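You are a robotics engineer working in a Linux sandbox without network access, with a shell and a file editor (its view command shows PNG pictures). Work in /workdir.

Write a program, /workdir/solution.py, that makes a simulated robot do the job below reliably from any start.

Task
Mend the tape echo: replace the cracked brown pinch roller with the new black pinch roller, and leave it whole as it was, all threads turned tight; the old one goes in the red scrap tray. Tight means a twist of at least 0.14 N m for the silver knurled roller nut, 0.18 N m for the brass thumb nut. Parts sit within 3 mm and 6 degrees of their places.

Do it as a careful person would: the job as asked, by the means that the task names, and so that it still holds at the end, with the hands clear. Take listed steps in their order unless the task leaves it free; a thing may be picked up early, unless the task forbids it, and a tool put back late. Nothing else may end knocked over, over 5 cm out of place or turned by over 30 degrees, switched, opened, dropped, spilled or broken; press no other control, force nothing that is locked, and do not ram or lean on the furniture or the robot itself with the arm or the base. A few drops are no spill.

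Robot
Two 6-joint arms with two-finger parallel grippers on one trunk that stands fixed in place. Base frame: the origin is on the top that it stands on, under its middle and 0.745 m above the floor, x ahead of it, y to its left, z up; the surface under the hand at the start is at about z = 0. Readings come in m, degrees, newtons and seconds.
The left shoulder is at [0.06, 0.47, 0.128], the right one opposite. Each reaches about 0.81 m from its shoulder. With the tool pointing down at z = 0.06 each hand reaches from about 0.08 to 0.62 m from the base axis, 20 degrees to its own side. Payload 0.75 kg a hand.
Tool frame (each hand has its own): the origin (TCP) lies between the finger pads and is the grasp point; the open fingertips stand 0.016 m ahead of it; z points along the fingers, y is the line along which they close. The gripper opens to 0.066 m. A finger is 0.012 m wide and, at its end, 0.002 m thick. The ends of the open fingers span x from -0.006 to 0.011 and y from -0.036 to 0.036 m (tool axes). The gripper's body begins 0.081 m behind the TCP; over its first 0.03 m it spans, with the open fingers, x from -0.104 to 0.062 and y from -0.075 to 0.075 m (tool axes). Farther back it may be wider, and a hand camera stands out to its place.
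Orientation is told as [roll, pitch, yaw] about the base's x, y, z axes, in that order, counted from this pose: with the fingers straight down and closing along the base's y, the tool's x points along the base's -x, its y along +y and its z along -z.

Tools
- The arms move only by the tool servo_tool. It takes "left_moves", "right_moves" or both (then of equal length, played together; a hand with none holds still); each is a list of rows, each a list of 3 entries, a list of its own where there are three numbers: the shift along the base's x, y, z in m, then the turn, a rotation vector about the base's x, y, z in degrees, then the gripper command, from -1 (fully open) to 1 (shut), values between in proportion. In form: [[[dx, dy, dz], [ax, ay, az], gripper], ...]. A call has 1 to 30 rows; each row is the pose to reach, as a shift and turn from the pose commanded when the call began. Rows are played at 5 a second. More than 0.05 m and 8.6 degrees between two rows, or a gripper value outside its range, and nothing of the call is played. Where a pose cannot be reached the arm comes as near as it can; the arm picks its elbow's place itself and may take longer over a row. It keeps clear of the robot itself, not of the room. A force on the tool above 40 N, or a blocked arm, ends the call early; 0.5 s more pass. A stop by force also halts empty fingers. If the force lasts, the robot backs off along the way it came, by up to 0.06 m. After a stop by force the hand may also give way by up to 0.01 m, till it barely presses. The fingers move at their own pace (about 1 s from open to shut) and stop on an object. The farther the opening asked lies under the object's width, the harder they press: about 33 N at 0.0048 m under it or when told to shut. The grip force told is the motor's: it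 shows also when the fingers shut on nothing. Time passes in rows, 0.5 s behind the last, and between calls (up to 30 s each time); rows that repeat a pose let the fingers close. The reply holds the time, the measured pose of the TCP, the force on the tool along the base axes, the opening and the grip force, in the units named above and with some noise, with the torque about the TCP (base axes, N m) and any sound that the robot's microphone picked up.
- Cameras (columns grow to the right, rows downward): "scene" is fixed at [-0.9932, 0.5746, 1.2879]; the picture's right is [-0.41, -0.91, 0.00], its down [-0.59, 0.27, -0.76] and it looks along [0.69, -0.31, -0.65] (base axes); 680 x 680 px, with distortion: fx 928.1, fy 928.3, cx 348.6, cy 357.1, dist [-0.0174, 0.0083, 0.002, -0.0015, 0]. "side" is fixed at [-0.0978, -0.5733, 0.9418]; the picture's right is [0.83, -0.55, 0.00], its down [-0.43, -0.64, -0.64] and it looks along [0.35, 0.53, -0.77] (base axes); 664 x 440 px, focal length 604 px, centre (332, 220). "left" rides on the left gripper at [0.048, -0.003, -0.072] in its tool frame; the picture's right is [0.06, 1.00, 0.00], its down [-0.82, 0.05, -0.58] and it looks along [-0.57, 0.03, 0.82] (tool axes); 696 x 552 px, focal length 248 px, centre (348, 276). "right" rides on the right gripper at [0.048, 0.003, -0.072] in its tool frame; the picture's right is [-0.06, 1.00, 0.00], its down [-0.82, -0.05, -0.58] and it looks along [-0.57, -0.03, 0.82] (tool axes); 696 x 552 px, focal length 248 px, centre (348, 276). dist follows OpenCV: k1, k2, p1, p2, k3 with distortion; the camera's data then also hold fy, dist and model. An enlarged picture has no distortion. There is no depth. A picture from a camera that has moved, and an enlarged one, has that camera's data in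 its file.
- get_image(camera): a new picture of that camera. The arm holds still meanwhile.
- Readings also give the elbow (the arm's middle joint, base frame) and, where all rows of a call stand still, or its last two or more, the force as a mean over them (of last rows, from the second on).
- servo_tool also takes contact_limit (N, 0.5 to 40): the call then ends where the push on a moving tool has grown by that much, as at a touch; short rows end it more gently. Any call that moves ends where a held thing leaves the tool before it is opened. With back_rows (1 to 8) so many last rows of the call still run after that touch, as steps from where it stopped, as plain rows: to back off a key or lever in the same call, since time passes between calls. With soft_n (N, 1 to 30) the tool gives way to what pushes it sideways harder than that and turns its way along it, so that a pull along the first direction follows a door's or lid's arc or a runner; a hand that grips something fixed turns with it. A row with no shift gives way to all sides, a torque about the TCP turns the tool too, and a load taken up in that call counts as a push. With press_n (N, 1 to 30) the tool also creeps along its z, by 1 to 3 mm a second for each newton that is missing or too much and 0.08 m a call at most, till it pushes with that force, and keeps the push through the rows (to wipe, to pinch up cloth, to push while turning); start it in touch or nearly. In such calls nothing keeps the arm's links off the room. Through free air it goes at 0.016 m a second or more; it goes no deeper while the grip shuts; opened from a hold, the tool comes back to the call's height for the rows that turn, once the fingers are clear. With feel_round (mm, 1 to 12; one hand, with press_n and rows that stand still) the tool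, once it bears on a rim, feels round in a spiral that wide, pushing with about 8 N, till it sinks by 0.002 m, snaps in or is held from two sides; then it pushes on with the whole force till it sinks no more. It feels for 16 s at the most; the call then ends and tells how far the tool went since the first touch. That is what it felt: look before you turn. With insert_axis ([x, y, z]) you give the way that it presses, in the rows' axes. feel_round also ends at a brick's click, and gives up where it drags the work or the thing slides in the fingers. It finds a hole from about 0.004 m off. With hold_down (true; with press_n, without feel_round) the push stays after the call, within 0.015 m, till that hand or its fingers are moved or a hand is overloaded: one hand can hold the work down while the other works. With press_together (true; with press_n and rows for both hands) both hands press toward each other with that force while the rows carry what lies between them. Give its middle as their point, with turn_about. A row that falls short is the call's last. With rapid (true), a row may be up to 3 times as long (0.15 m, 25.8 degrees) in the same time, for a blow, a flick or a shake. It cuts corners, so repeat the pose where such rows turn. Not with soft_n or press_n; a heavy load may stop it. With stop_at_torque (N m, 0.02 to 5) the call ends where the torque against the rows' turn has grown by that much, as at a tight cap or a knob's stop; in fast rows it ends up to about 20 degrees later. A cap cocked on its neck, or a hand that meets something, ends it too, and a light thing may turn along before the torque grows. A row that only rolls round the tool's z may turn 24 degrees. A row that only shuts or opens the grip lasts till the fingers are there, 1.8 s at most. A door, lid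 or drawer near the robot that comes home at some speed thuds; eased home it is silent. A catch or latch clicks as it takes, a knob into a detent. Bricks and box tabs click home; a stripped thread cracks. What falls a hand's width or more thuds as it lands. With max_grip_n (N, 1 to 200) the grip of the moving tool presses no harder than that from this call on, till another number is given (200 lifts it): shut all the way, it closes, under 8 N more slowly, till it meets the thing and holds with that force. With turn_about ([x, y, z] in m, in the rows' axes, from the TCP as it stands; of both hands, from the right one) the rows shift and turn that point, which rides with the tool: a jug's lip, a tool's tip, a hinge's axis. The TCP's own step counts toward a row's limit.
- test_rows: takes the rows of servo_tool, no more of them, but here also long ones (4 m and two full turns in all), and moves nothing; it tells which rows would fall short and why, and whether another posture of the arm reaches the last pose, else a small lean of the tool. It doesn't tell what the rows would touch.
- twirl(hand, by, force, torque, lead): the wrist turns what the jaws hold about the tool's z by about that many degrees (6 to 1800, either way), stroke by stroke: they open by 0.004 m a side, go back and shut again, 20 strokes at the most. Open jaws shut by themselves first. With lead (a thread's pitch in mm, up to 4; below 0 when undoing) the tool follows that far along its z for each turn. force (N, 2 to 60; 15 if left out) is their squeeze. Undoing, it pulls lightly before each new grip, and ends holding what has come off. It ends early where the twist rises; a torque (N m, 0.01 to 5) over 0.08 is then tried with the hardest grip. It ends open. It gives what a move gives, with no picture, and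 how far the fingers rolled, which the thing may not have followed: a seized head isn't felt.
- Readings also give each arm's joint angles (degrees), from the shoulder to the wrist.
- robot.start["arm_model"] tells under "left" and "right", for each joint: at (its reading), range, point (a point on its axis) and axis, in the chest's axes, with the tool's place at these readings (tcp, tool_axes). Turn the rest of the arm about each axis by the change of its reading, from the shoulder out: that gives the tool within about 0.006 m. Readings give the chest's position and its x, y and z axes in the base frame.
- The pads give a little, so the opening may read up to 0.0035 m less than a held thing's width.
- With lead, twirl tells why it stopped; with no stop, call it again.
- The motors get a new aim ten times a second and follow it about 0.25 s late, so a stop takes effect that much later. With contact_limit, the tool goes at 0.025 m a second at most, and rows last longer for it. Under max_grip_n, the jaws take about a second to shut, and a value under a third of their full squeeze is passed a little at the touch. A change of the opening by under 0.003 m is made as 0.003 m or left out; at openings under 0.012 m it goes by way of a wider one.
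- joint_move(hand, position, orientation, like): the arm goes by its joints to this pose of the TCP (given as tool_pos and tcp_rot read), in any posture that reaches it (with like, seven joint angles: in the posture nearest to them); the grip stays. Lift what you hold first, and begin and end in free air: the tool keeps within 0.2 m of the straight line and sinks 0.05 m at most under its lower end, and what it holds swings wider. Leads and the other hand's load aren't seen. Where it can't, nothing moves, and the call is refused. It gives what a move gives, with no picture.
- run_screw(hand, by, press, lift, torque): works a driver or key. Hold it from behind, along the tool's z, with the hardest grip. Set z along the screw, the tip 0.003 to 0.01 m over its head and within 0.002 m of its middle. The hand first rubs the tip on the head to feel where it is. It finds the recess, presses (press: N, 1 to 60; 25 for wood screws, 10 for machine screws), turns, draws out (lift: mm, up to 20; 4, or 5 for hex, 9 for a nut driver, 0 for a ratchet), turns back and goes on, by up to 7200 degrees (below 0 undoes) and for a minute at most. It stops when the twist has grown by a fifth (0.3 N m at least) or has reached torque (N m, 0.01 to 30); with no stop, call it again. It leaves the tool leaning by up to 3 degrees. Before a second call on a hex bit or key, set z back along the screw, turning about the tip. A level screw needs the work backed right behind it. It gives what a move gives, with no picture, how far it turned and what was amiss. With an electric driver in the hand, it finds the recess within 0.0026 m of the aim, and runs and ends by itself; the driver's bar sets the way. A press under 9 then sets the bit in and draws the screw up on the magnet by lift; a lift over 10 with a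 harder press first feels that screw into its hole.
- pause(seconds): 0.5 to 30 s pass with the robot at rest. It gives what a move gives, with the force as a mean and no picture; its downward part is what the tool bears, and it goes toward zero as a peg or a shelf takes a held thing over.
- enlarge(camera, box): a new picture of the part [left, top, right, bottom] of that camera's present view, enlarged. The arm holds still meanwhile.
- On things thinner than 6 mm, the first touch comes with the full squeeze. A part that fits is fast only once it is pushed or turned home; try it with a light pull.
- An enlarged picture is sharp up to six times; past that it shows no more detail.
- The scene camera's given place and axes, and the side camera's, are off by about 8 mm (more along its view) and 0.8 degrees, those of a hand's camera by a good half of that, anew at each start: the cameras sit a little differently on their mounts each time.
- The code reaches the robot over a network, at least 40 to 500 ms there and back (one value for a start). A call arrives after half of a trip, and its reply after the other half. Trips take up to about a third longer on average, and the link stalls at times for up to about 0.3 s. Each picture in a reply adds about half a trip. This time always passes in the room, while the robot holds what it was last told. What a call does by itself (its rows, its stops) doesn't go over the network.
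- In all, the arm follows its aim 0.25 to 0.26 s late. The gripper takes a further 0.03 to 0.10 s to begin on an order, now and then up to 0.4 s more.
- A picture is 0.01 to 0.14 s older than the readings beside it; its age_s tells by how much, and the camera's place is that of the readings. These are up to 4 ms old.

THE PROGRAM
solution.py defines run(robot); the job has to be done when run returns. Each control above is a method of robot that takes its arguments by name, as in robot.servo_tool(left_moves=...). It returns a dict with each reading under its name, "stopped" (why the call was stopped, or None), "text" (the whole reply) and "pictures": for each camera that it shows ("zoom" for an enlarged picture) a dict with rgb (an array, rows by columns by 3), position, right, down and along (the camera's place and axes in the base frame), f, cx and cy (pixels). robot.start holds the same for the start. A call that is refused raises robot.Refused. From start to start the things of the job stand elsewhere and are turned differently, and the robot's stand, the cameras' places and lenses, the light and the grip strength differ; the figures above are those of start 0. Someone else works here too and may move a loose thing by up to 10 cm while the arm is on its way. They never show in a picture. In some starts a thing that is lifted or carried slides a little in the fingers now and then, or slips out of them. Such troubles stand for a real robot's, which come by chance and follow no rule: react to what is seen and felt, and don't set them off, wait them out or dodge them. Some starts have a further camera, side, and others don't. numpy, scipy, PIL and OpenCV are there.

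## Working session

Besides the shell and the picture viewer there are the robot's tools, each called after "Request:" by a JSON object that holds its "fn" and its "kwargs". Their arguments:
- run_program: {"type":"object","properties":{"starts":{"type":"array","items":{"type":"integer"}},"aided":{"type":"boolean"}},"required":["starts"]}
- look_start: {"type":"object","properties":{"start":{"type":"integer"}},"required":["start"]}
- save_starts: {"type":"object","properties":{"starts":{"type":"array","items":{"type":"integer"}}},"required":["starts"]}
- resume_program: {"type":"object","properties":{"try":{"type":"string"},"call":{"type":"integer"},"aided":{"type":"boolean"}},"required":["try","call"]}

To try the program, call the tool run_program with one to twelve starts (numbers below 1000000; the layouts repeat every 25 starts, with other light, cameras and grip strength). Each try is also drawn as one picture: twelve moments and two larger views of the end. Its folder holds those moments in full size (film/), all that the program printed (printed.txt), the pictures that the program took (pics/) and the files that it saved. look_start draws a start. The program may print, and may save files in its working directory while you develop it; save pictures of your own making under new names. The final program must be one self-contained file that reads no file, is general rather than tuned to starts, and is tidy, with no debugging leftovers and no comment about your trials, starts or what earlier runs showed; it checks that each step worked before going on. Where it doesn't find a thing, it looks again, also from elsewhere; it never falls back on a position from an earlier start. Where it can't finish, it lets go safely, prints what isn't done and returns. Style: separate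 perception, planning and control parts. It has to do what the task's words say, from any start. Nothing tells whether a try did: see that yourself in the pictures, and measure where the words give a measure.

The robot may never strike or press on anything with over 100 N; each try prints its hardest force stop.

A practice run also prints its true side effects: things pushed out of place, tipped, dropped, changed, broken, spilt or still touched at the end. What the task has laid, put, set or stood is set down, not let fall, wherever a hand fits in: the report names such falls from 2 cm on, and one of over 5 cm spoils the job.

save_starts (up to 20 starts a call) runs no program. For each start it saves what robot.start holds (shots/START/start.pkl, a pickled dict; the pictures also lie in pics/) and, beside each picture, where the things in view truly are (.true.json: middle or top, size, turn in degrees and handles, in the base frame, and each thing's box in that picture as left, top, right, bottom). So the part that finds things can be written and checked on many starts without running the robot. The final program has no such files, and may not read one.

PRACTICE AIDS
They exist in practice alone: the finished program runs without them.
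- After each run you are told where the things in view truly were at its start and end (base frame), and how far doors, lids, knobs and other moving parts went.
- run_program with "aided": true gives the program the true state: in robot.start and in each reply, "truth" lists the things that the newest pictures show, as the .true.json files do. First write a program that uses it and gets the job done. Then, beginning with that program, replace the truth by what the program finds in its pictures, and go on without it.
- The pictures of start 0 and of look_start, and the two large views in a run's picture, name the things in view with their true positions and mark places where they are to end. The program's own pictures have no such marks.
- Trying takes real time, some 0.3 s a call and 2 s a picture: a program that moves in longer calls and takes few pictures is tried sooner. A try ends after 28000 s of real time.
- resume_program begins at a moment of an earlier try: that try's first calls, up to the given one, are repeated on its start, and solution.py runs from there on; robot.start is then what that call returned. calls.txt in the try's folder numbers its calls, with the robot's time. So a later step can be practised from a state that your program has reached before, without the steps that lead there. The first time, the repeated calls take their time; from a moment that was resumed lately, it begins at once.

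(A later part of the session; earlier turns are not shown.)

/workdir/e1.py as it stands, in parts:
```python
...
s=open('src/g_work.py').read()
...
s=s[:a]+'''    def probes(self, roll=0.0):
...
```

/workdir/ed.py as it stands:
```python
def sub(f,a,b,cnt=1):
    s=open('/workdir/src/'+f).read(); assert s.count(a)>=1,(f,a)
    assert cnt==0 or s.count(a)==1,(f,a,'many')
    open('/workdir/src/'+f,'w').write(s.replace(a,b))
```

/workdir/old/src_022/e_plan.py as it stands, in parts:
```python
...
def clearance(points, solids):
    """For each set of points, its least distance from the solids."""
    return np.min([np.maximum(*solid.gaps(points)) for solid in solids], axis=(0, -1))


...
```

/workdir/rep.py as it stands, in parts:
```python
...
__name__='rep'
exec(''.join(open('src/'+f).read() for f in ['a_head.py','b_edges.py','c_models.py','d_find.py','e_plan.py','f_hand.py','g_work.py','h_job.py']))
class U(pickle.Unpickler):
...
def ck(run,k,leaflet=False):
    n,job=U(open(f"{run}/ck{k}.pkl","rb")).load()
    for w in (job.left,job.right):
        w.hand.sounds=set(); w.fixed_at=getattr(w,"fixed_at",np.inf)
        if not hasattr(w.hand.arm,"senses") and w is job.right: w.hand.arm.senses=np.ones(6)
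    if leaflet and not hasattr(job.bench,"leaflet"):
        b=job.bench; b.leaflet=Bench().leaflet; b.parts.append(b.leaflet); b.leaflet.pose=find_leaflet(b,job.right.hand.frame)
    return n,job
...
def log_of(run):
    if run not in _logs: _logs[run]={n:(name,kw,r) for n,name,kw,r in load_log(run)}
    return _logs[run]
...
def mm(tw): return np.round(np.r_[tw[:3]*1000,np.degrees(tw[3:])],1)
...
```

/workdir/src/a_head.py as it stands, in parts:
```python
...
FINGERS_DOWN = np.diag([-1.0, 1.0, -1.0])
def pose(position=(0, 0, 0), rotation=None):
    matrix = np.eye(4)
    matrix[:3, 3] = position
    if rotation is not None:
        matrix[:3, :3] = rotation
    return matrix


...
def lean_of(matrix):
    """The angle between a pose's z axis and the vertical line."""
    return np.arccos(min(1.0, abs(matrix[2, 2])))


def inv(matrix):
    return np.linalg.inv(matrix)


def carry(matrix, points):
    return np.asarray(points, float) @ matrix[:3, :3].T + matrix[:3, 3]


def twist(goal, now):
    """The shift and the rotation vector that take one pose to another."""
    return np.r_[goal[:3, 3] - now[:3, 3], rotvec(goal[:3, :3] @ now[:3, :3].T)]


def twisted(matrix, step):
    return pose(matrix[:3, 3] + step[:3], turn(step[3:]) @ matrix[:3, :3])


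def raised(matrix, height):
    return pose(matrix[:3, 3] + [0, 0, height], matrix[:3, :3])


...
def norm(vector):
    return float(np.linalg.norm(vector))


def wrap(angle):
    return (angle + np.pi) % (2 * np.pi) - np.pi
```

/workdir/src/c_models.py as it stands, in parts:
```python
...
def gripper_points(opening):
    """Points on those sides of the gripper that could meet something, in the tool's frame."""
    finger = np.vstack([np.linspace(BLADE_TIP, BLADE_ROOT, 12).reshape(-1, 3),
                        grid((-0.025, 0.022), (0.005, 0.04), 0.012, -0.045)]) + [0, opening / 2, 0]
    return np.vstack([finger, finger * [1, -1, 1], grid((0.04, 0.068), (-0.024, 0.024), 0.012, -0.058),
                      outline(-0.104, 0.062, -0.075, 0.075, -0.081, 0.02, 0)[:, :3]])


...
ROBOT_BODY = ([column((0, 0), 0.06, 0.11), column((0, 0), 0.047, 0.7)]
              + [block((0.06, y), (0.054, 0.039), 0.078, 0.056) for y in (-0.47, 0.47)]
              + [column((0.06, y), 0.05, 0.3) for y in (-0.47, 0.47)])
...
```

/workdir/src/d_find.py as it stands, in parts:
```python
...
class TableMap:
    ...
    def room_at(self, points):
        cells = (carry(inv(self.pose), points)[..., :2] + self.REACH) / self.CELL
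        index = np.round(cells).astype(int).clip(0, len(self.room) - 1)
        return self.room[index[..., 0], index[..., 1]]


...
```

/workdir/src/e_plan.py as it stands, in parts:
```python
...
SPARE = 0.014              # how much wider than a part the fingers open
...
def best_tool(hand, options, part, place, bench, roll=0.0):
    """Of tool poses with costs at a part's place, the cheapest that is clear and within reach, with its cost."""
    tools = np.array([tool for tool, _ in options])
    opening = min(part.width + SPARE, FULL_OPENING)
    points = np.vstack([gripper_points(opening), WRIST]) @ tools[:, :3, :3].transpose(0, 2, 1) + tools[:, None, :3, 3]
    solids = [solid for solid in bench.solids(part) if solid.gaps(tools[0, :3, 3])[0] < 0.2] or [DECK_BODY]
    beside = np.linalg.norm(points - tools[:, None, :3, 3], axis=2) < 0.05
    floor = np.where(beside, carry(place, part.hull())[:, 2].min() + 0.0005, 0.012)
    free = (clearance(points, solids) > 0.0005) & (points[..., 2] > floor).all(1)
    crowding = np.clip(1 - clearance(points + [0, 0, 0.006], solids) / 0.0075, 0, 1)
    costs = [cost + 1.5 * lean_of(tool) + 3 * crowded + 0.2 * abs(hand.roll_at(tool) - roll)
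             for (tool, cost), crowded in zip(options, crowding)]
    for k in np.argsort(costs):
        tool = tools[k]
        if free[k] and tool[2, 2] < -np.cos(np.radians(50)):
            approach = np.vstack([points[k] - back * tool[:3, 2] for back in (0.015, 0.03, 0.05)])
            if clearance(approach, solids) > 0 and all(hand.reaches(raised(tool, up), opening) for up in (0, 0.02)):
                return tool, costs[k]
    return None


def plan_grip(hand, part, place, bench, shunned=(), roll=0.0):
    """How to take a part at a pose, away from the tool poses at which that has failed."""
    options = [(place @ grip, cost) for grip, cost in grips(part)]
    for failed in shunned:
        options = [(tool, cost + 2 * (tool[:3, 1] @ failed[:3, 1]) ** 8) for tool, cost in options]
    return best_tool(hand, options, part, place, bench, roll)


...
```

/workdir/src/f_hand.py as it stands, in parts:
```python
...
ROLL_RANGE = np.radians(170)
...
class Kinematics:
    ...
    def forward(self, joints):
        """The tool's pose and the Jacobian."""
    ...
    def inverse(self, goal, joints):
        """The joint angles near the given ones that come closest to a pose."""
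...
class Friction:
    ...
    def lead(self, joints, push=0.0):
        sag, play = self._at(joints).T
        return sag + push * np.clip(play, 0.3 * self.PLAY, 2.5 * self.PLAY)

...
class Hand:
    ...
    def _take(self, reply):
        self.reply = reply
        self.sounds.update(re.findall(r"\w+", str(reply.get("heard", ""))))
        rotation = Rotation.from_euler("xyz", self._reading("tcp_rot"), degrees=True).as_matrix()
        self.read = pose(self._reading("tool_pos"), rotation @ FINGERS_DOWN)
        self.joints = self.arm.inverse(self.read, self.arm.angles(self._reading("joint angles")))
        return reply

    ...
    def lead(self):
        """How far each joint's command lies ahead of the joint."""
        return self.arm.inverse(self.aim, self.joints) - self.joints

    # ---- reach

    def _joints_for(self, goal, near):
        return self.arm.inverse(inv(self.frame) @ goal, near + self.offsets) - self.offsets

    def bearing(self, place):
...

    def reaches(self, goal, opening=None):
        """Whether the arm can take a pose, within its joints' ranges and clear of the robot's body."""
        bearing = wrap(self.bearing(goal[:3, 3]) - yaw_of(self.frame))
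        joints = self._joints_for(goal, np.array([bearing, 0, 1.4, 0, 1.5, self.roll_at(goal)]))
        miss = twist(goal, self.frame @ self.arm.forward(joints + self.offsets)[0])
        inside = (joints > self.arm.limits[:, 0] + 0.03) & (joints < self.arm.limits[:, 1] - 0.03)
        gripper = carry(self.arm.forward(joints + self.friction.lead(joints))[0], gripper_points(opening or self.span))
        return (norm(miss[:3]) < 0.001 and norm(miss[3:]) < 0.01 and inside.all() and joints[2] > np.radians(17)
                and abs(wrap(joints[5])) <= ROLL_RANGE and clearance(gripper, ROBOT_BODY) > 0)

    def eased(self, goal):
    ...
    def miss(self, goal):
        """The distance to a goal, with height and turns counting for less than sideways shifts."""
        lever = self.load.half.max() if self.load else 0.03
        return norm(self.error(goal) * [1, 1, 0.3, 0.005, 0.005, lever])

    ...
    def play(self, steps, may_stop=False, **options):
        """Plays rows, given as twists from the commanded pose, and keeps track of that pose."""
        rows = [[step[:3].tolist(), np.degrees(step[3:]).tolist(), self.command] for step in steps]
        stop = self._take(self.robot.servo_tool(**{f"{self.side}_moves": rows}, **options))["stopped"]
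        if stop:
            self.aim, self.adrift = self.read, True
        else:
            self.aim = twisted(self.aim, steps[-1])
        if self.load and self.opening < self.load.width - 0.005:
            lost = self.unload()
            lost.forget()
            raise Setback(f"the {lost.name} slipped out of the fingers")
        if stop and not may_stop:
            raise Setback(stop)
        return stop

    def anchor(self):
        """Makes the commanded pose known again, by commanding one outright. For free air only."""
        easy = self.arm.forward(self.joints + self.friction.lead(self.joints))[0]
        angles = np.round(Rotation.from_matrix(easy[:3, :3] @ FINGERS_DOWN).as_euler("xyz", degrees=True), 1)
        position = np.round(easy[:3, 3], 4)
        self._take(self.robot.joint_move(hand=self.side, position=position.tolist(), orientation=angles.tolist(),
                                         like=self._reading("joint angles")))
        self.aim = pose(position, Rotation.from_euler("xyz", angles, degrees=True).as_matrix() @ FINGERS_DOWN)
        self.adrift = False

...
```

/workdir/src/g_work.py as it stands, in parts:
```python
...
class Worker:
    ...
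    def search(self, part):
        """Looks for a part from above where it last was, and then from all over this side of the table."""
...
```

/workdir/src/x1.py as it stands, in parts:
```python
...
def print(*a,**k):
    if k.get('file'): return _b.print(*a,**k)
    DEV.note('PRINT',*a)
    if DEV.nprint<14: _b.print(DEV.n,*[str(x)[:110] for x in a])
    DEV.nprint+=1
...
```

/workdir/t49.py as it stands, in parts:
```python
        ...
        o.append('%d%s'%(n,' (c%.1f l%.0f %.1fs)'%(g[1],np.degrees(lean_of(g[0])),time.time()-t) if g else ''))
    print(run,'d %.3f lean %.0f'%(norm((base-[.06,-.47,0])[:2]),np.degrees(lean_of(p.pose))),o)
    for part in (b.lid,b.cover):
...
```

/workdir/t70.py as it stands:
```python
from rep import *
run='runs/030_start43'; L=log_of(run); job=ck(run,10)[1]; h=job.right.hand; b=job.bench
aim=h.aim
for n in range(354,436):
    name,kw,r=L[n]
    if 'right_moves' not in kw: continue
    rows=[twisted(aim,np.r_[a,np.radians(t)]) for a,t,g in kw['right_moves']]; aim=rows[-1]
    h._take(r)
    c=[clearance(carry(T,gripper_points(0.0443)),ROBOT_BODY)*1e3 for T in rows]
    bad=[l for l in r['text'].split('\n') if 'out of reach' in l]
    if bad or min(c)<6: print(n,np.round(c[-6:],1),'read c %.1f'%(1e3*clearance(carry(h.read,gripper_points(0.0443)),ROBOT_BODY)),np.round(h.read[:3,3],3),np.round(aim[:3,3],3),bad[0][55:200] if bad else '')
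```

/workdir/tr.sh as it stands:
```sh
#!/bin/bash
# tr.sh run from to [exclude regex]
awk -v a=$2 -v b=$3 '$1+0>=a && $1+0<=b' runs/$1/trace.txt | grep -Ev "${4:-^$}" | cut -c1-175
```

```bash
cd /workdir && cat > t72.py <<'E'
from rep import *
import glob,os,re
X=[];Y=[]
for run in sorted(glob.glob('runs/030_*')):
    L=log_of(run); k=max(int(re.search(r'ck(\d+)',f)[1]) for f in glob.glob(run+'/ck*.pkl'))
    job=ck(run,k)[1]
    for w in (job.left,job.right):
        h=w.hand; s=h.side; aim=None; pend=None; h._take(L[0][2])
        for n in range(1,max(L)+1):
            if n not in L: continue
            name,kw,r=L[n]
            if name=='joint_move' and kw['hand']==s:
                if pend is not None:
                    easy=h.arm.forward(h.joints+h.friction.lead(h.joints))[0]
                    e=mm(twist(easy,aim))
                    print(run[5:],s[0],pend[0],n,pend[2],'lead',mm(pend[1]),'err',e); X.append(mm(pend[1]));Y.append(e)
                    pend=None
                aim=pose(kw['position'],Rotation.from_euler('xyz',kw['orientation'],degrees=True).as_matrix()@FINGERS_DOWN); h._take(r)
            elif name=='servo_tool' and s+'_moves' in kw:
                before=h.read; h._take(r); a,t,g=kw[s+'_moves'][-1]
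                if r['stopped']:
                    pend=(n,twist(aim,before),r['stopped'][30:50]); aim=h.read
                else: aim=twisted(aim,np.r_[a,np.radians(t)])
X=np.array(X);Y=np.array(Y)
print('rms aim=read',np.sqrt((Y**2).mean(0)).round(1),' kept',np.sqrt(((Y-X)**2).mean(0)).round(1))
E
python3 t72.py
```

```text
030_start26 r 557 570 : the torque grew by lead [ 1.2  1.1  8.7  1.  -0.9 -0.1] err [ 0.8  3.6  8.3  0.8 -0.8  1.7]
030_start26 r 807 817 : the torque grew by lead [ 0.5  1.5  5.9  0.7 -0.7  0.2] err [ 2.1  2.6  8.1  1.  -0.7  0.9]
030_start26 r 968 978 : the torque grew by lead [-0.1  0.7 11.3  1.4 -0.6  0.1] err [-0.5  2.3  9.6  1.1 -0.4  1.3]
030_start27 r 491 502 : the torque grew by lead [ 1.5  1.4  7.   1.1 -0.4  0.1] err [-0.3  2.4  7.6  1.1 -0.7  1.4]
030_start27 r 652 663 : the torque grew by lead [ 0.3  0.8  6.6  0.9 -0.6  0. ] err [ 0.2  1.2  6.2  1.  -0.7  1.3]
030_start27 r 756 766 : the torque grew by lead [-1.3  1.1  9.1  1.1 -0.3  0.1] err [-0.6  0.4  9.3  1.3 -0.5  1. ]
030_start28 r 531 547 : the torque grew by lead [ 0.7  0.6  5.6  0.9 -0.5  0.1] err [ 1.6  0.1  5.2  0.5 -0.6  0.7]
030_start28 r 709 720 : the torque grew by lead [ 0.2  1.4  3.4  0.6 -0.4  0.2] err [ 1.   0.8  4.3  0.5 -0.6  1.3]
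030_start29 r 592 604 : the torque grew by lead [ 0.1  1.1  8.3  1.1 -0.7  0.2] err [ 1.8  0.6  9.   1.  -1.1  1.3]
030_start29 r 832 843 : the torque grew by lead [ 1.4  0.1  8.7  0.8 -1.1 -0.1] err [ 0.3  1.7  9.1  1.  -1.4  1.3]
030_start29 r 997 1009 : the torque grew by lead [-0.7  0.2  9.7  1.3 -0.5  0.2] err [ 1.4  1.1 10.2  1.5 -1.   1.8]
030_start30 r 540 553 : the torque grew by lead [-0.1  2.2  7.1  1.  -0.5  0.3] err [ 2.7  0.1  7.5  0.8 -0.7  0.9]
030_start30 r 730 741 : the torque grew by lead [-0.6  2.3  6.4  1.  -0.5  0.1] err [ 2.4  1.6  6.6  0.6 -0.7  1.2]
030_start30 r 823 867  the torque grew by  lead [ 2.5  0.4 11.8  1.4 -0.7 -0.1] err [ 2.8 -0.4  9.4  0.8  1.1  0.6]
030_start30 r 885 908 : the torque grew by lead [ 0.8  0.3 13.6  1.4 -0.5 -0.2] err [ 2.5  0.3  8.2  0.6 -0.8  1.5]
030_start31 r 529 541 : the torque grew by lead [ 0.7  1.8  5.7  1.  -0.6 -0. ] err [ 2.7  1.9  5.9  1.  -0.7  0.9]
030_start31 r 671 682 : the torque grew by lead [ 0.8  0.5  4.   0.6 -0.5 -0. ] err [ 0.9  1.1  4.8  0.6 -0.9  1.3]
030_start31 r 750 760 : the torque grew by lead [ 0.2  0.8  8.1  1.2 -0.4  0.2] err [ 2.3  0.4  8.1  1.1 -0.6  0.8]
030_start34 r 501 517 : the torque grew by lead [ 0.4  1.   8.6  1.1 -0.5 -0.3] err [ 0.3  2.6  9.7  1.  -0.7  1.1]
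030_start34 r 675 686 : the torque grew by lead [-0.4  0.   7.2  0.7 -0.6  0.2] err [-1.1  1.7  8.2  1.2 -0.5  1.8]
030_start34 r 757 768 : the torque grew by lead [ 0.3  0.9 12.1  1.5 -0.5  0.2] err [-1.2  1.4 11.3  1.3 -0.3  1.6]
030_start35 r 522 537 : the torque grew by lead [ 2.1  0.1  6.5  0.6 -0.7 -0.1] err [ 0.3 -0.8  6.5  0.7 -0.6  1.1]
030_start35 r 618 621  the held thing left lead [ 1.2  1.3  4.4  0.8 -0.7  0.1] err [-0.1 -0.3  3.4  0.7 -0.4  0.2]
030_start37 r 520 534 : the torque grew by lead [-0.3  1.   9.5  1.1 -0.5 -0.1] err [ 1.2  0.8  8.9  0.9 -0.6  0.7]
030_start37 r 698 701  the held thing left lead [0. 0. 0. 0. 0. 0.] err [ 0.8  0.7  6.3  0.9 -0.5 -0.1]
030_start37 r 715 736  the torque grew by  lead [ 0.3  1.1  7.   1.  -0.5  0. ] err [ 0.9  0.2  6.   0.6 -0.7  0.4]
030_start37 r 849 860 : the torque grew by lead [ 1.1 -0.3 13.9  1.4 -0.7 -0.1] err [ 1.3 -0.3 13.9  1.4 -0.7  1.2]
030_start39 r 515 529 : the torque grew by lead [ 1.4  2.7  9.   1.  -0.9  0.3] err [-0.5  3.8  7.6  0.7 -0.9  0.9]
030_start39 r 711 723 : the torque grew by lead [-1.1  0.9  6.9  0.7 -0.6  0.2] err [ 0.6  1.6  5.6  0.6 -0.6  1.6]
030_start39 r 826 838 : the torque grew by lead [-0.4  2.3 13.1  1.7 -0.9  0.2] err [-1.1  1.   7.5  0.9 -0.9  1.5]
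030_start41 r 490 502 : the torque grew by lead [-0.7  1.5  7.7  1.2 -0.4  0.1] err [-1.   1.1  7.6  1.1 -0.4  1.3]
030_start41 r 641 655 : the torque grew by lead [ 0.9  1.1  7.1  1.  -0.5  0.1] err [-0.3  1.5  6.   0.9 -0.5  0.6]
030_start41 r 726 737 : the torque grew by lead [ 0.4  0.7 15.   1.7 -0.8  0.1] err [-0.9  1.1 10.7  1.  -0.7  1.3]
rms aim=read [1.4 1.6 8.1 1.  0.7 1.2]  kept [1.4 1.  2.1 0.4 0.4 1.1]
```

```bash
cd /workdir && sed -e 's/pend=(n,twist(aim,before)/pend=(n,twist(h.arm.forward(h.joints+h.friction.lead(h.joints))[0],h.read)/' t72.py > t73.py && python3 t73.py | tail -1; ./tr.sh 030_start37 690 720 'nudge|fit_in' | head -40
```

```text
rms aim=read [1.4 1.6 8.1 1.  0.7 1.2]  kept [0.5 0.7 2.4 0.4 0.3 1.2]
691 1245s   grip r (4.8 -77.3 144.7 y-119 l0.8) F[2, -1, 3] Mz-0.07 w26.1 g17
692 1253s   roll q6 164.4 lead 0.5 r (3.1 -78.2 143.6 y-88 l1.0) F[0, -4, 0] Mz0.02 w25.9 g19
692 1253s   stroke 0.915 False
693 1257s   roll q6 -164.1 lead -0.9 r (1.4 -76.7 144.2 y-120 l1.3) F[1, 1, 2] Mz-0.02 w34.9 g0
695 1259s   settle 1 [-0.3 -0.1 0.0 0.0 -0.0 -0.0]
696 1260s   grip r (4.9 -76.3 143.7 y-120 l0.5) F[2, -2, -1] Mz0.01 w26.0 g19
697 1267s   <servo_tool> STOP stopped in row 22 (right hand): the torque grew by the amount asked; the commanded pose is now the measured one 
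697 1267s   roll q6 75.9 lead 0.0 r (-7.5 -79.0 143.6 y2 l1.5) F[-10, -5, 1] Mz-0.05 w20.7 g8
697 1267s   stroke 0.663 True
697 1267s   >tighten right brass thumb nut
698 1268s    <servo_tool> STOP stopped in row 1 (right hand): the held thing left the tool; the commanded pose is now the measured one 
698 1268s  PRINT Setback: stopped in row 1 (right hand): the held thing left the tool; the commanded pose is now the measured one
699 1270s  grip r (-12.6 -79.5 143.5 y3 l2.2) F[0, 2, 2] Mz-0.02 w14.0 g0
700 1272s  >reach_for right brass thumb nut
702 1277s   travel 2 (0.7 -76.0 194.0 y80 l0.0) miss 1.1
703 1277s   _note right brass thumb nut (1.0 -75.9 125.0 y-0 l0.0)
705 1281s   settle 2 [-0.6 0.2 0.9 0.2 0.3 0.1]
706 1281s   _note right brass thumb nut (0.9 -76.1 125.0 y-0 l0.0)
708 1285s   advance 2 of 14.7 left 0.2 r (0.3 -76.8 143.2 y80 l0.5) F[0, 1, 1] Mz0.00 w40.0 g0
709 1286s   settle 1 [0.3 0.1 -0.1 0.2 0.3 0.0]
709 1286s  >screw_down right brass thumb nut
710 1289s   roll q6 -164.1 lead -0.9 r (0.2 -76.3 143.1 y-122 l0.4) F[0, 1, 1] Mz0.00 w35.0 g0
713 1292s   settle 2 [-0.3 -0.5 0.6 -0.0 0.6 -0.1]
714 1294s   grip r (1.0 -75.7 142.5 y-121 l0.6) F[2, 2, 0] Mz0.00 w27.1 g19
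715 1294s   <servo_tool> STOP stopped in row 2 (right hand): the torque grew by the amount asked; the commanded pose is now the measured one 
715 1294s   roll q6 -162.3 lead 0.0 r (1.2 -75.5 142.5 y-123 l0.5) F[1, 2, 0] Mz-0.15 w26.5 g17
715 1294s   stroke 0.00549 True
715 1294s   >tighten right brass thumb nut
716 1296s    grip r (1.2 -75.5 142.4 y-123 l0.6) F[0, 1, 2] Mz-0.08 w26.2 g32
717 1297s    roll q6 -161.9 lead 0.7 r (1.2 -75.5 142.4 y-124 l0.6) F[2, 0, 0] Mz0.08 w26.2 g32
718 1298s    roll q6 -160.9 lead 0.9 r (1.4 -75.2 142.4 y-125 l0.7) F[4, 2, 2] Mz0.06 w26.1 g31
719 1298s    roll q6 -159.9 lead 1.2 r (1.5 -75.1 142.4 y-126 l0.7) F[3, 1, 1] Mz0.09 w26.0 g31
720 1300s    roll q6 -158.7 lead 1.2 r (1.6 -75.2 142.5 y-127 l0.7) F[0, -1, 0] Mz0.11 w25.9 g32
```

```bash
cd /workdir && python3 t70.py | cut -c1-260 | head -40; cat t67.py; grep -l "out of reach" runs/0[23]*/trace.txt
```

```text
357 [5.3 3.4 1.9 1.9 1.9 4.4] read c 2.5 [ 0.193 -0.428  0.045] [ 0.196 -0.427  0.046] 
359 [1.8 1.2 1.2 1.2 4.1] read c 2.0 [ 0.193 -0.427  0.037] [ 0.196 -0.427  0.039] 
360 [-1.1 -1.2 -1.2 -1.2 -1.2  1.2] read c 0.2 [ 0.193 -0.427  0.034] [ 0.196 -0.427  0.031] an: row 3 (row 3: the arm would meet the robot's body; short by 0.005 m and 0.0 degrees)
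361 [-1.3 -1.2 -1.2 -1.2  1.2] read c 0.0 [ 0.193 -0.428  0.034] [ 0.195 -0.427  0.029] an: row 1 (row 1: the arm would meet the robot's body; short by 0.004 m and 1.0 degrees)
362 [-1.6 -1.5 -1.3 -1.3 -1.3  1.1] read c -0.2 [ 0.193 -0.428  0.034] [ 0.195 -0.427  0.027] an: row 1 (row 1: the arm would meet the robot's body; short by 0.003 m and 1.0 degrees)
377 [4.1 4.6 4.6 4.6 7. ] read c 3.2 [ 0.189 -0.43   0.048] [ 0.194 -0.428  0.044] 
378 [3.  4.  3.5 3.5 3.5 5.8] read c 2.9 [ 0.189 -0.43   0.045] [ 0.194 -0.428  0.04 ] 
379 [3.3 3.9 3.7 3.7 3.7 5.9] read c 2.9 [ 0.189 -0.43   0.044] [ 0.194 -0.428  0.039] 
380 [3.4 3.  3.5 3.5 3.5 5.8] read c 3.9 [ 0.19  -0.429  0.04 ] [ 0.195 -0.428  0.035] 
381 [2.6 3.1 3.7 3.7 3.7 6. ] read c 4.1 [ 0.19  -0.429  0.038] [ 0.195 -0.427  0.034] 
382 [2.9 3.3 3.9 3.9 3.9 6.4] read c 2.5 [ 0.19  -0.429  0.035] [ 0.195 -0.427  0.03 ] 
383 [2.6 3.4 4.3 4.3 4.3 6.6] read c 2.5 [ 0.19  -0.429  0.034] [ 0.195 -0.427  0.029] 
384 [2.7 3.7 3.  3.  3.  5.6] read c 2.4 [ 0.19  -0.429  0.031] [ 0.196 -0.427  0.026] 
385 [3.4 4.3 4.3 4.3 6.6] read c 1.1 [ 0.189 -0.43   0.031] [ 0.195 -0.427  0.028] 
386 [1.8 3.3 3.  3.  3.  5.6] read c -0.6 [ 0.187 -0.431  0.032] [ 0.196 -0.427  0.026] an: row 3 (row 3: the arm would meet the robot's body; short by 0.004 m and 0.0 degrees)
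387 [ 7.9  9.9 11.8 11.8 11.8  9.6] read c 1.8 [ 0.184 -0.436  0.09 ] [ 0.192 -0.432  0.083] 
401 [1.3 1.3 1.3 1.3 3.8] read c 0.4 [ 0.194 -0.438  0.048] [ 0.197 -0.436  0.041] an: row 1 (row 1: the arm would meet the robot's body; short by 0.006 m and 1.0 degrees)
402 [-0.1  0.6  1.3  1.3  1.3  3.9] read c -0.5 [ 0.193 -0.438  0.048] [ 0.197 -0.435  0.039] an: row 1 (row 1: the arm would meet the robot's body; short by 0.004 m and 1.0 degrees)
417 [2.5 2.9 2.9 2.9 5.1] read c -1.5 [ 0.194 -0.429  0.055] [ 0.2   -0.426  0.047] 
418 [-0.7  1.2  3.   3.   3.   5.2] read c -1.5 [ 0.194 -0.429  0.055] [ 0.2   -0.425  0.046] 
419 [ 8.7 12.3 15.7 15.7 15.7 13.9] read c 17.2 [ 0.2   -0.426  0.112] [ 0.206 -0.423  0.104] 
423 [4.3 6.9 6.9 6.9 9.2] read c 3.6 [ 0.189 -0.431  0.054] [ 0.196 -0.427  0.046] 
433 [3.  3.  3.2 3.2 3.2 5.5] read c -0.3 [ 0.185 -0.434  0.055] [ 0.193 -0.43   0.048] 
434 [0.6 1.9 3.2 3.2 3.2 5.5] read c -0.1 [ 0.185 -0.434  0.055] [ 0.193 -0.43   0.047] 
from rep import *
import glob
from multiprocessing import Pool
def one(run):
    out=[]
    job=ck(run,5,True)[1]; b=job.bench; h=job.right.hand; lp=b.leaflet.pose
    for lf in (None,lp):
        b.leaflet.pose=lf; s=''
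        g=plan_grip(h,b.new_roller,b.new_roller.pose,b); s+='roller '+('-' if not g else '%.1f l%.0f'%(g[1],np.degrees(lean_of(g[0]))))
        for part in (b.lid,b.cover):
            t=time.time(); g=plan_grip(h,part,part.home,b)
            if not g: s+=' NOGRIP '+part.name; continue
            h.load,h.held=part,inv(g[0])@part.home; part.pose=None
            p=plan_rest(h,part,b); part.pose=p; h.load=None
            s+=' %s %.1f %s %.0fs'%(part.name[-3:],g[1],None if p is None else np.round(carry(inv(h.frame),p[:3,3])[:2],2),time.time()-t)
        b.lid.pose=b.lid.home; b.cover.pose=b.cover.home; out.append(s)
    return run[5:]+'\n   '+'\n   '.join(out)
for run in sorted(glob.glob('runs/027_*'))+['runs/023_start%d'%s for s in (0,1,2,4,12,16)]:
    try: print(one(run),flush=True)
    except Exception as e: print(run,repr(e))
runs/023_start4/trace.txt
runs/030_start43/trace.txt
```

```bash
cd /workdir && python3 - <<'E'
from rep import *
L=log_of('runs/030_start43')
for n in (360,386): print(L[n][2]['text'][:700]); print([k for k in L[n][2]]); print()
E
./tr.sh 030_start43 350 445 'nudge|fit_in' | head -70
```

```text
clock: 745.2
left_tool_pos: [0.2817, 0.4201, 0.3018]
left_tcp_rot: [-0.2, -1.0, 1.5]
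left_ft_force: [0.2, 0.0, 1.4]
left_moment: [-0.03, 0.05, -0.03]
left_gripper_width: 0.044
left_grasp_force: 0.0
left_joint angles: [12.7, -23.8, 0.0, 99.4, 0.0, 103.5, 14.2]
left_elbow: [-0.0049, 0.485, 0.4269]
right_tool_pos: [0.1932, -0.4274, 0.0345]
right_tcp_rot: [-3.3, 0.9, 17.3]
right_ft_force: [-0.2, -0.2, 4.2]
right_moment: [-0.03, 0.15, 0.0]
right_gripper_width: 0.0437
right_grasp_force: 0.1
right_joint angles: [22.3, -28.7, 0.0, 157.0, -4.0, 53.0, 7.4]
right_elbow: [-0.0249, -0.5053, 0.4199]
right hand out of reach, approached as far as the arm can: row 3 (row 3: the arm would meet the robot's bod
['stopped', 'text', 'clock', 'left_tool_pos', 'left_tcp_rot', 'left_ft_force', 'left_moment', 'left_gripper_width', 'left_grasp_force', 'left_joint angles', 'left_elbow', 'right_tool_pos', 'right_tcp_rot', 'right_ft_force', 'right_moment', 'right_gripper_width', 'right_grasp_force', 'right_joint angles', 'right_elbow', 'right hand out of reach, approached as far as the arm can', "right joints allow a turn about the tool's z of", 'chest position', 'chest axes', 'pictures']

clock: 788.5
left_tool_pos: [0.2815, 0.4198, 0.3025]
left_tcp_rot: [-0.2, -1.3, 1.5]
left_ft_force: [0.1, 0.4, 0.5]
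left_moment: [-0.03, 0.01, 0.0]
left_gripper_width: 0.044
left_grasp_force: 0.0
left_joint angles: [12.8, -24.0, 0.0, 99.4, -0.1, 103.4, 14.3]
left_elbow: [-0.0061, 0.485, 0.426]
right_tool_pos: [0.1874, -0.4314, 0.0316]
right_tcp_rot: [-4.0, 3.1, 8.2]
right_ft_force: [5.3, -2.1, -2.5]
right_moment: [0.23, 0.03, 0.08]
right_gripper_width: 0.0442
right_grasp_force: 1.4
right_joint angles: [21.7, -27.3, 0.0, 156.9, -3.9, 54.4, 15.7]
right_elbow: [-0.0189, -0.501, 0.4222]
right hand out of reach, approached as far as the arm can: row 3 (row 3: the arm would meet the robot's body; 
['stopped', 'text', 'clock', 'left_tool_pos', 'left_tcp_rot', 'left_ft_force', 'left_moment', 'left_gripper_width', 'left_grasp_force', 'left_joint angles', 'left_elbow', 'right_tool_pos', 'right_tcp_rot', 'right_ft_force', 'right_moment', 'right_gripper_width', 'right_grasp_force', 'right_joint angles', 'right_elbow', 'right hand out of reach, approached as far as the arm can', "right joints allow a turn about the tool's z of", 'chest position', 'chest axes', 'pictures']

350 728s   grip l (120.4 267.0 20.8 y-90 l0.6) F[0, 0, 0] Mz0.00 w44.0 g0
352 730s   _note old roller (121.4 267.0 4.0 y-90 l0.0)
353 732s  grip r (-44.6 -297.1 302.2 y-26 l0.3) F[0, 0, 1] Mz-0.03 w43.7 g0
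353 732s  CHECKPOINT 10
353 732s  ===== 10 fit the new roller
354 736s  travel 1 (322.0 498.1 299.7 y-26 l0.8) miss 0.3
354 736s  >reach_for new roller
355 739s   travel 1 (-123.6 -220.6 76.0 y-10 l0.0) miss 1.1
356 739s   _note new roller (-125.2 -220.1 12.3 y0 l0.0)
357 741s   settle 1 [0.2 0.2 -0.4 0.2 0.1 -0.0]
358 741s   _note new roller (-125.4 -220.1 12.8 y0 l0.0)
360 745s   <servo_tool>  right hand out of reach, approached as far as the arm can: row 3 (row 3: the arm would meet the robot's body; short by 0.005 m and 0.0 degrees)
361 746s   <servo_tool>  right hand out of reach, approached as far as the arm can: row 1 (row 1: the arm would meet the robot's body; short by 0.004 m and 1.0 degrees)
362 747s   <servo_tool>  right hand out of reach, approached as far as the arm can: row 1 (row 1: the arm would meet the robot's body; short by 0.003 m and 1.0 degrees)
362 747s   advance 4 of 17.8 left 6.9 r (-126.0 -220.4 37.7 y-10 l0.5) F[0, -1, 3] Mz0.00 w43.7 g0
362 747s  PRINT Setback: the fingers met something at the new roller
363 749s  >reach_for new roller
364 751s   travel 1 (-125.4 -220.1 80.8 y-20 l0.0) miss 3.6
365 751s   _note new roller (-124.8 -220.0 12.1 y0 l0.0)
370 761s   settle 5 [4.3 -0.5 -5.9 -0.0 -0.8 -0.1]
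371 761s   _note new roller (-125.4 -220.1 12.6 y0 l0.0)
376 769s   settle 5 [3.5 0.1 -6.3 -0.1 -0.7 -0.0]
386 788s   <servo_tool>  right hand out of reach, approached as far as the arm can: row 3 (row 3: the arm would meet the robot's body; short by 0.004 m and 0.0 degrees)
386 788s   advance 10 of 23.5 left 5.3 r (-132.3 -221.4 35.0 y-19 l2.4) F[5, -2, -2] Mz0.08 w44.2 g1
386 788s  PRINT Setback: the fingers met something at the new roller
387 791s  >reach_for new roller
388 794s   travel 1 (-106.6 -242.4 75.2 y-50 l24.0) miss 9.5
389 794s   _note new roller (-124.9 -220.3 11.8 y0 l0.0)
394 803s   settle 5 [8.8 0.2 -6.5 -1.0 -1.3 -0.5]
395 803s   _note new roller (-125.2 -220.1 11.8 y0 l0.0)
400 812s   settle 5 [8.2 0.6 -6.5 -0.9 -1.2 -0.5]
401 813s   <servo_tool>  right hand out of reach, approached as far as the arm can: row 1 (row 1: the arm would meet the robot's body; short by 0.006 m and 1.0 degrees)
402 814s   <servo_tool>  right hand out of reach, approached as far as the arm can: row 1 (row 1: the arm would meet the robot's body; short by 0.004 m and 1.0 degrees)
402 814s   advance 2 of 23.0 left 23.4 r (-125.7 -232.0 50.8 y-49 l26.2) F[2, 1, -1] Mz-0.05 w43.7 g0
402 814s  PRINT Setback: the fingers met something at the new roller
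403 816s  >reach_for new roller
404 820s   travel 1 (-108.7 -217.2 78.5 y10 l12.0) miss 6.3
405 820s   _note new roller (-124.9 -219.6 11.5 y0 l0.0)
410 830s   settle 5 [5.9 1.0 -9.6 0.2 -0.9 0.0]
411 830s   _note new roller (-125.3 -219.8 12.3 y0 l0.0)
416 838s   settle 5 [6.9 1.1 -9.2 0.2 -1.1 0.0]
418 842s   advance 2 of 26.0 left 27.0 r (-127.1 -220.1 56.3 y10 l14.4) F[1, 0, -1] Mz0.01 w43.7 g0
418 842s  PRINT Setback: the fingers met something at the new roller
419 844s  >reach_for new roller
420 847s   travel 1 (-125.3 -219.8 80.3 y-20 l0.0) miss 6.0
421 847s   _note new roller (-124.9 -220.0 12.1 y0 l0.0)
426 856s   settle 5 [6.1 0.9 -9.8 -0.1 -1.1 -0.2]
427 856s   _note new roller (-125.2 -219.9 12.5 y0 l0.0)
432 865s   settle 5 [5.7 1.2 -10.0 -0.1 -1.0 -0.3]
434 869s   advance 2 of 27.6 left 29.4 r (-135.5 -221.9 58.4 y-19 l2.3) F[-1, -1, -1] Mz-0.03 w43.7 g0
434 869s  PRINT Setback: the fingers met something at the new roller
434 869s  PRINT NOT DONE fit the new roller
435 872s  travel 1 (-45.7 -296.9 301.3 y-26 l0.5) miss 8.1
```

```bash
cd /workdir && python3 - <<'E'
from ed import sub
# --- aim after stops and refusals
sub('f_hand.py','''        stop = self._take(self.robot.servo_tool(**{f"{self.side}_moves": rows}, **options))["stopped"]
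        if stop:
            self.aim, self.adrift = self.read, True
''','''        stop = self._take(self.robot.servo_tool(**{f"{self.side}_moves": rows}, **options))["stopped"]
        if stop or "out of reach" in self.reply["text"]:
            self.aim, self.adrift = self.easy_aim, True
''')
sub('f_hand.py','''        return self.arm.inverse(self.aim, self.joints) - self.joints
''','''        return self.arm.inverse(self.aim, self.joints) - self.joints

    @property
    def easy_aim(self):
        """The command that just holds the arm where it is."""
        return self.arm.forward(self.joints + self.friction.lead(self.joints))[0]
''')
sub('f_hand.py','''        easy = self.arm.forward(self.joints + self.friction.lead(self.joints))[0]
        angles = np.round(Rotation.from_matrix(easy[:3, :3] @ FINGERS_DOWN).as_euler("xyz", degrees=True), 1)
        position = np.round(easy[:3, 3], 4)
''','''        angles = np.round(Rotation.from_matrix(self.easy_aim[:3, :3] @ FINGERS_DOWN).as_euler("xyz", degrees=True), 1)
        position = np.round(self.easy_aim[:3, 3], 4)
''')
sub('f_hand.py','def reaches(self, goal, opening=None):','def reaches(self, goal, opening=None, margin=0.0):')
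sub('f_hand.py','clearance(gripper, ROBOT_BODY) > 0)','clearance(gripper, ROBOT_BODY) > margin)')
sub('e_plan.py','''    for k in np.argsort(costs):
        tool = tools[k]
        if free[k] and tool[2, 2] < -np.cos(np.radians(50)):
            approach = np.vstack([points[k] - back * tool[:3, 2] for back in (0.015, 0.03, 0.05)])
            if clearance(approach, solids) > 0 and all(hand.reaches(raised(tool, up), opening) for up in (0, 0.02)):
                return tool, costs[k]
    return None
''','''    best = None
    for k in np.argsort(costs):
        tool = tools[k]
        if best and costs[k] >= best[1]:
            break
        if free[k] and tool[2, 2] < -np.cos(np.radians(50)):
            approach = np.vstack([points[k] - back * tool[:3, 2] for back in (0.015, 0.03, 0.05)])
            room = min(hand.room_at(raised(tool, up), opening) for up in (0, 0.02))
            if room > 0 and clearance(approach, solids) > 0:
                cost = costs[k] + 500 * max(0.007 - room, 0)
                best = (tool, cost) if not best or cost < best[1] else best
    return best
''')
sub('f_hand.py','''    def reaches(self, goal, opening=None, margin=0.0):
        """Whether the arm can take a pose, within its joints' ranges and clear of the robot's body."""
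''','''    def room_at(self, goal, opening):
        """The room between the gripper and the robot's body at a pose; none if the joints cannot take that pose."""
''')
sub('f_hand.py','''        gripper = carry(self.arm.forward(joints + self.friction.lead(joints))[0], gripper_points(opening or self.span))
        return (norm(miss[:3]) < 0.001 and norm(miss[3:]) < 0.01 and inside.all() and joints[2] > np.radians(17)
                and abs(wrap(joints[5])) <= ROLL_RANGE and clearance(gripper, ROBOT_BODY) > margin)
''','''        if not (norm(miss[:3]) < 0.001 and norm(miss[3:]) < 0.01 and inside.all() and joints[2] > np.radians(17)
                and abs(wrap(joints[5])) <= ROLL_RANGE):
            return 0.0
        gripper = carry(self.arm.forward(joints + self.friction.lead(joints))[0], gripper_points(opening))
        return clearance(gripper, ROBOT_BODY)

    def reaches(self, goal):
        return self.room_at(goal, self.span) > 0
''')
E
grep -n "reaches(" src/*.py
cat > t74.py <<'E'
from rep import *
import glob,os
for run in sorted(glob.glob('runs/030_*')+glob.glob('runs/027_*'))+['runs/023_start%d'%s for s in (0,1,2,4,12,16)]:
    try: job=ck(run,5,True)[1]
    except Exception as e: print(run,repr(e)); continue
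    b=job.bench; h=job.right.hand; r=b.new_roller; t=time.time()
    g=plan_grip(h,r,r.pose,b)
    print(run[5:],np.round(carry(inv(h.frame),r.position),3),'lean %.0f'%np.degrees(lean_of(r.pose)),None if not g else 'cost %.2f lean %.0f room %.1f'%(g[1],np.degrees(lean_of(g[0])),1e3*h.room_at(g[0],r.width+SPARE)),'%.1fs'%(time.time()-t))
E
python3 t74.py
```

```text
src/e_plan.py:151:        if hand.reaches(view):
src/f_hand.py:201:    def reaches(self, goal):
src/f_hand.py:209:            if self.reaches(leaning):
src/x2.py:10:        if not -.035<c<.012 or not hand.reaches(tool) or abs(hand.roll_at(tool))>2.8: continue
027_start10 [ 0.246 -0.49   0.006] lean 35 cost 1.03 lean 35 room 18.5 0.0s
027_start11 [ 0.26  -0.446  0.012] lean 0 cost 0.01 lean 0 room 24.5 0.0s
027_start13 [ 0.228 -0.44   0.014] lean 0 cost 0.01 lean 0 room 11.6 0.0s
027_start15 [ 0.242 -0.308  0.008] lean 0 cost 0.02 lean 0 room 57.7 0.1s
027_start17 [ 0.293 -0.39  -0.002] lean 15 cost 0.40 lean 15 room 44.9 0.1s
027_start19 [ 0.223 -0.329  0.009] lean 32 cost 2.40 lean 10 room 22.8 0.1s
027_start25 [ 0.2   -0.238  0.009] lean 0 cost 0.09 lean 0 room 97.6 0.1s
027_start5 [ 0.269 -0.392  0.011] lean 0 cost 0.00 lean 0 room 34.0 0.0s
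027_start7 [ 0.29  -0.355  0.006] lean 28 cost 2.53 lean 18 room 67.7 0.1s
027_start8 [ 0.194 -0.349  0.011] lean 25 cost 2.58 lean 11 room 12.7 0.1s
030_start26 [ 0.263 -0.451  0.012] lean 0 cost 0.01 lean 0 room 20.4 0.0s
030_start27 [ 0.287 -0.353  0.006] lean 24 cost 1.07 lean 24 room 101.9 0.1s
030_start28 [ 0.196 -0.452  0.013] lean 33 cost 2.40 lean 9 room 7.0 0.1s
030_start29 [ 0.367 -0.235  0.081] lean 0 cost 6.43 lean 48 room 191.1 0.1s
030_start30 [ 0.269 -0.39   0.01 ] lean 0 cost 0.00 lean 0 room 33.9 0.0s
030_start31 [ 0.213 -0.447  0.01 ] lean 36 cost 2.65 lean 21 room 7.5 0.2s
030_start34 [ 0.219 -0.336  0.01 ] lean 0 cost 0.01 lean 0 room 19.9 0.1s
030_start35 [ 0.244 -0.493  0.012] lean 35 cost 1.00 lean 35 room 18.1 0.0s
030_start37 [ 0.235 -0.376  0.013] lean 32 cost 2.23 lean 4 room 19.6 0.1s
030_start39 [ 0.213 -0.413  0.009] lean 0 cost 0.02 lean 0 room 8.1 0.0s
030_start41 [ 0.285 -0.278  0.012] lean 38 cost 1.46 lean 38 room 118.9 0.1s
030_start43 [ 0.2   -0.414  0.008] lean 0 cost 1.00 lean 0 room 5.1 0.2s
runs/023_start0 FileNotFoundError(2, 'No such file or directory')
023_start1 [ 0.262 -0.45   0.012] lean 0 cost 0.01 lean 0 room 18.8 0.0s
023_start2 [ 0.286 -0.35   0.004] lean 23 cost 1.10 lean 23 room 65.7 0.1s
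023_start4 [ 0.196 -0.46   0.008] lean 34 cost 2.88 lean 24 room 7.6 0.3s
023_start12 [ 0.232 -0.379  0.008] lean 32 cost 2.25 lean 4 room 15.5 0.1s
023_start16 [0.266 0.012 0.087] lean 0 None 0.1s
```

```bash
cd /workdir && grep -n "new roller\|PRINT" runs/030_start29/trace.txt | head -30 | cut -c1-170; for r in runs/030_*; do echo $r $(grep -c PRINT $r/trace.txt); grep PRINT $r/trace.txt | cut -c1-150; done
```

```text
21:20 41s  ===== 1 find the new roller
23:24 50s  fit_in new roller [1.5 0.7 11.2 21.5 22.1 -0.0] m74 s0.70 d1.0
24:24 50s  _note new roller (12.5 -98.9 80.7 y-0 l0.0)
480:368 691s  ===== 10 fit the new roller
482:369 694s  >reach_for new roller
485:371 698s   fit_in new roller [-0.6 -7.9 0.7 -2.3 2.1 -0.0] m29 s0.29 d0.8
486:371 698s   fit_in new roller [40.7 -12.1 2.3 31.1 32.6 0.0] m52 s0.58 d2.4
487:371 698s  PRINT Setback: the new roller is not where it was
488:372 701s  >search new roller
491:375 703s   fit_in new roller [-3.5 5.4 8.5 -4.6 27.8 0.0] m66 s0.62 d0.8
492:376 703s   fit_in new roller [12.4 -5.1 4.4 -24.5 4.6 -0.0] m41 s0.38 d0.9
493:377 703s   fit_in new roller [3.0 5.5 15.1 41.6 4.8 -0.0] m39 s0.44 d1.1
494:378 703s   fit_in new roller [-2.0 -11.2 0.5 70.2 1.1 -0.0] m56 s0.51 d1.1
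497:381 711s   fit_in new roller [-2.8 -5.0 25.0 16.7 15.6 -0.0] m64 s0.62 d0.7
498:382 711s   fit_in new roller [1.6 -7.4 20.8 12.8 17.2 -0.0] m45 s0.45 d0.7
499:383 711s   fit_in new roller [4.3 -6.5 5.4 -0.9 6.4 -0.0] m34 s0.39 d0.6
500:384 711s   fit_in new roller [-5.5 -1.0 1.8 34.0 8.1 -0.0] m38 s0.43 d1.8
503:388 722s   fit_in new roller [1.3 -7.0 17.5 16.0 16.2 -0.0] m50 s0.51 d0.8
504:389 722s   fit_in new roller [-3.2 -5.9 25.1 17.3 16.3 0.0] m66 s0.63 d0.5
505:390 722s   fit_in new roller [0.4 -2.0 4.9 7.1 12.5 0.0] m30 s0.34 d1.6
506:391 722s   fit_in new roller [7.0 -2.0 -0.3 17.4 4.4 0.0] m43 s0.41 d0.7
509:394 728s   fit_in new roller [-0.2 0.4 12.2 -11.6 15.3 -0.0] m59 s0.57 d1.0
510:395 728s   fit_in new roller [-3.3 3.0 9.9 -1.1 -30.4 0.0] m60 s0.58 d0.8
511:396 728s   fit_in new roller [-0.1 -3.3 3.1 -7.9 13.0 0.0] m25 s0.28 d1.5
512:397 728s   fit_in new roller [-0.1 -1.7 -1.2 32.2 8.4 0.0] m33 s0.38 d1.4
515:400 733s   fit_in new roller [3.4 -1.5 3.2 -4.2 12.1 -0.0] m34 s0.36 d1.3
516:401 733s   fit_in new roller [-7.5 -6.6 -0.7 31.3 -6.3 0.0] m31 s0.34 d2.0
517:402 733s   fit_in new roller [-17.8 24.0 -2.7 -0.4 14.1 -0.0] m48 s0.48 d1.4
518:403 733s   fit_in new roller [-1.9 -0.7 3.3 1.2 -4.2 0.0] m27 s0.28 d1.8
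520:406 738s   fit_in new roller [7.1 0.8 3.0 7.3 13.2 0.0] m36 s0.41 d1.5
runs/030_start26 1
980 1778s  PRINT done
runs/030_start27 1
768 1448s  PRINT done
runs/030_start28 11
956 1856s  PRINT Setback: the left brass thumb nut has tipped in the fingers
959 1861s  PRINT Setback: there is no room to lay the left brass thumb nut aside
962 1866s  PRINT Setback: there is no room to lay the left brass thumb nut aside
965 1871s  PRINT Setback: there is no room to lay the left brass thumb nut aside
968 1876s  PRINT Setback: there is no room to lay the left brass thumb nut aside
968 1876s  PRINT NOT DONE fit the left brass thumb nut
968 1876s  PRINT Setback: there is no room to lay the left brass thumb nut aside
969 1879s  PRINT Setback: there is no room to lay the left brass thumb nut aside
970 1882s  PRINT Setback: there is no room to lay the left brass thumb nut aside
971 1884s  PRINT Setback: there is no room to lay the left brass thumb nut aside
972 1886s  PRINT Setback: there is no room to lay the left brass thumb nut aside
runs/030_start29 2
371 698s  PRINT Setback: the new roller is not where it was
1011 1666s  PRINT done
runs/030_start30 2
864 1438s  PRINT Setback: the fingers did not close on the left brass thumb nut
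910 1501s  PRINT done
runs/030_start31 1
762 1335s  PRINT done
runs/030_start34 1
770 1375s  PRINT done
runs/030_start35 6
618 1246s  PRINT Setback: the right brass thumb nut slipped out of the fingers
624 1253s  PRINT Setback: the right hand has no way to take the right brass thumb nut
628 1259s  PRINT Setback: the right hand has no way to take the right brass thumb nut
632 1266s  PRINT Setback: the right hand has no way to take the right brass thumb nut
636 1272s  PRINT Setback: the right hand has no way to take the right brass thumb nut
636 1272s  PRINT NOT DONE fit the right brass thumb nut
runs/030_start37 2
698 1268s  PRINT Setback: stopped in row 1 (right hand): the held thing left the tool; the commanded pose is now the measured one
862 1524s  PRINT done
runs/030_start39 1
840 1572s  PRINT done
runs/030_start41 1
739 1360s  PRINT done
runs/030_start43 6
362 747s  PRINT Setback: the fingers met something at the new roller
386 788s  PRINT Setback: the fingers met something at the new roller
402 814s  PRINT Setback: the fingers met something at the new roller
418 842s  PRINT Setback: the fingers met something at the new roller
434 869s  PRINT Setback: the fingers met something at the new roller
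434 869s  PRINT NOT DONE fit the new roller
```

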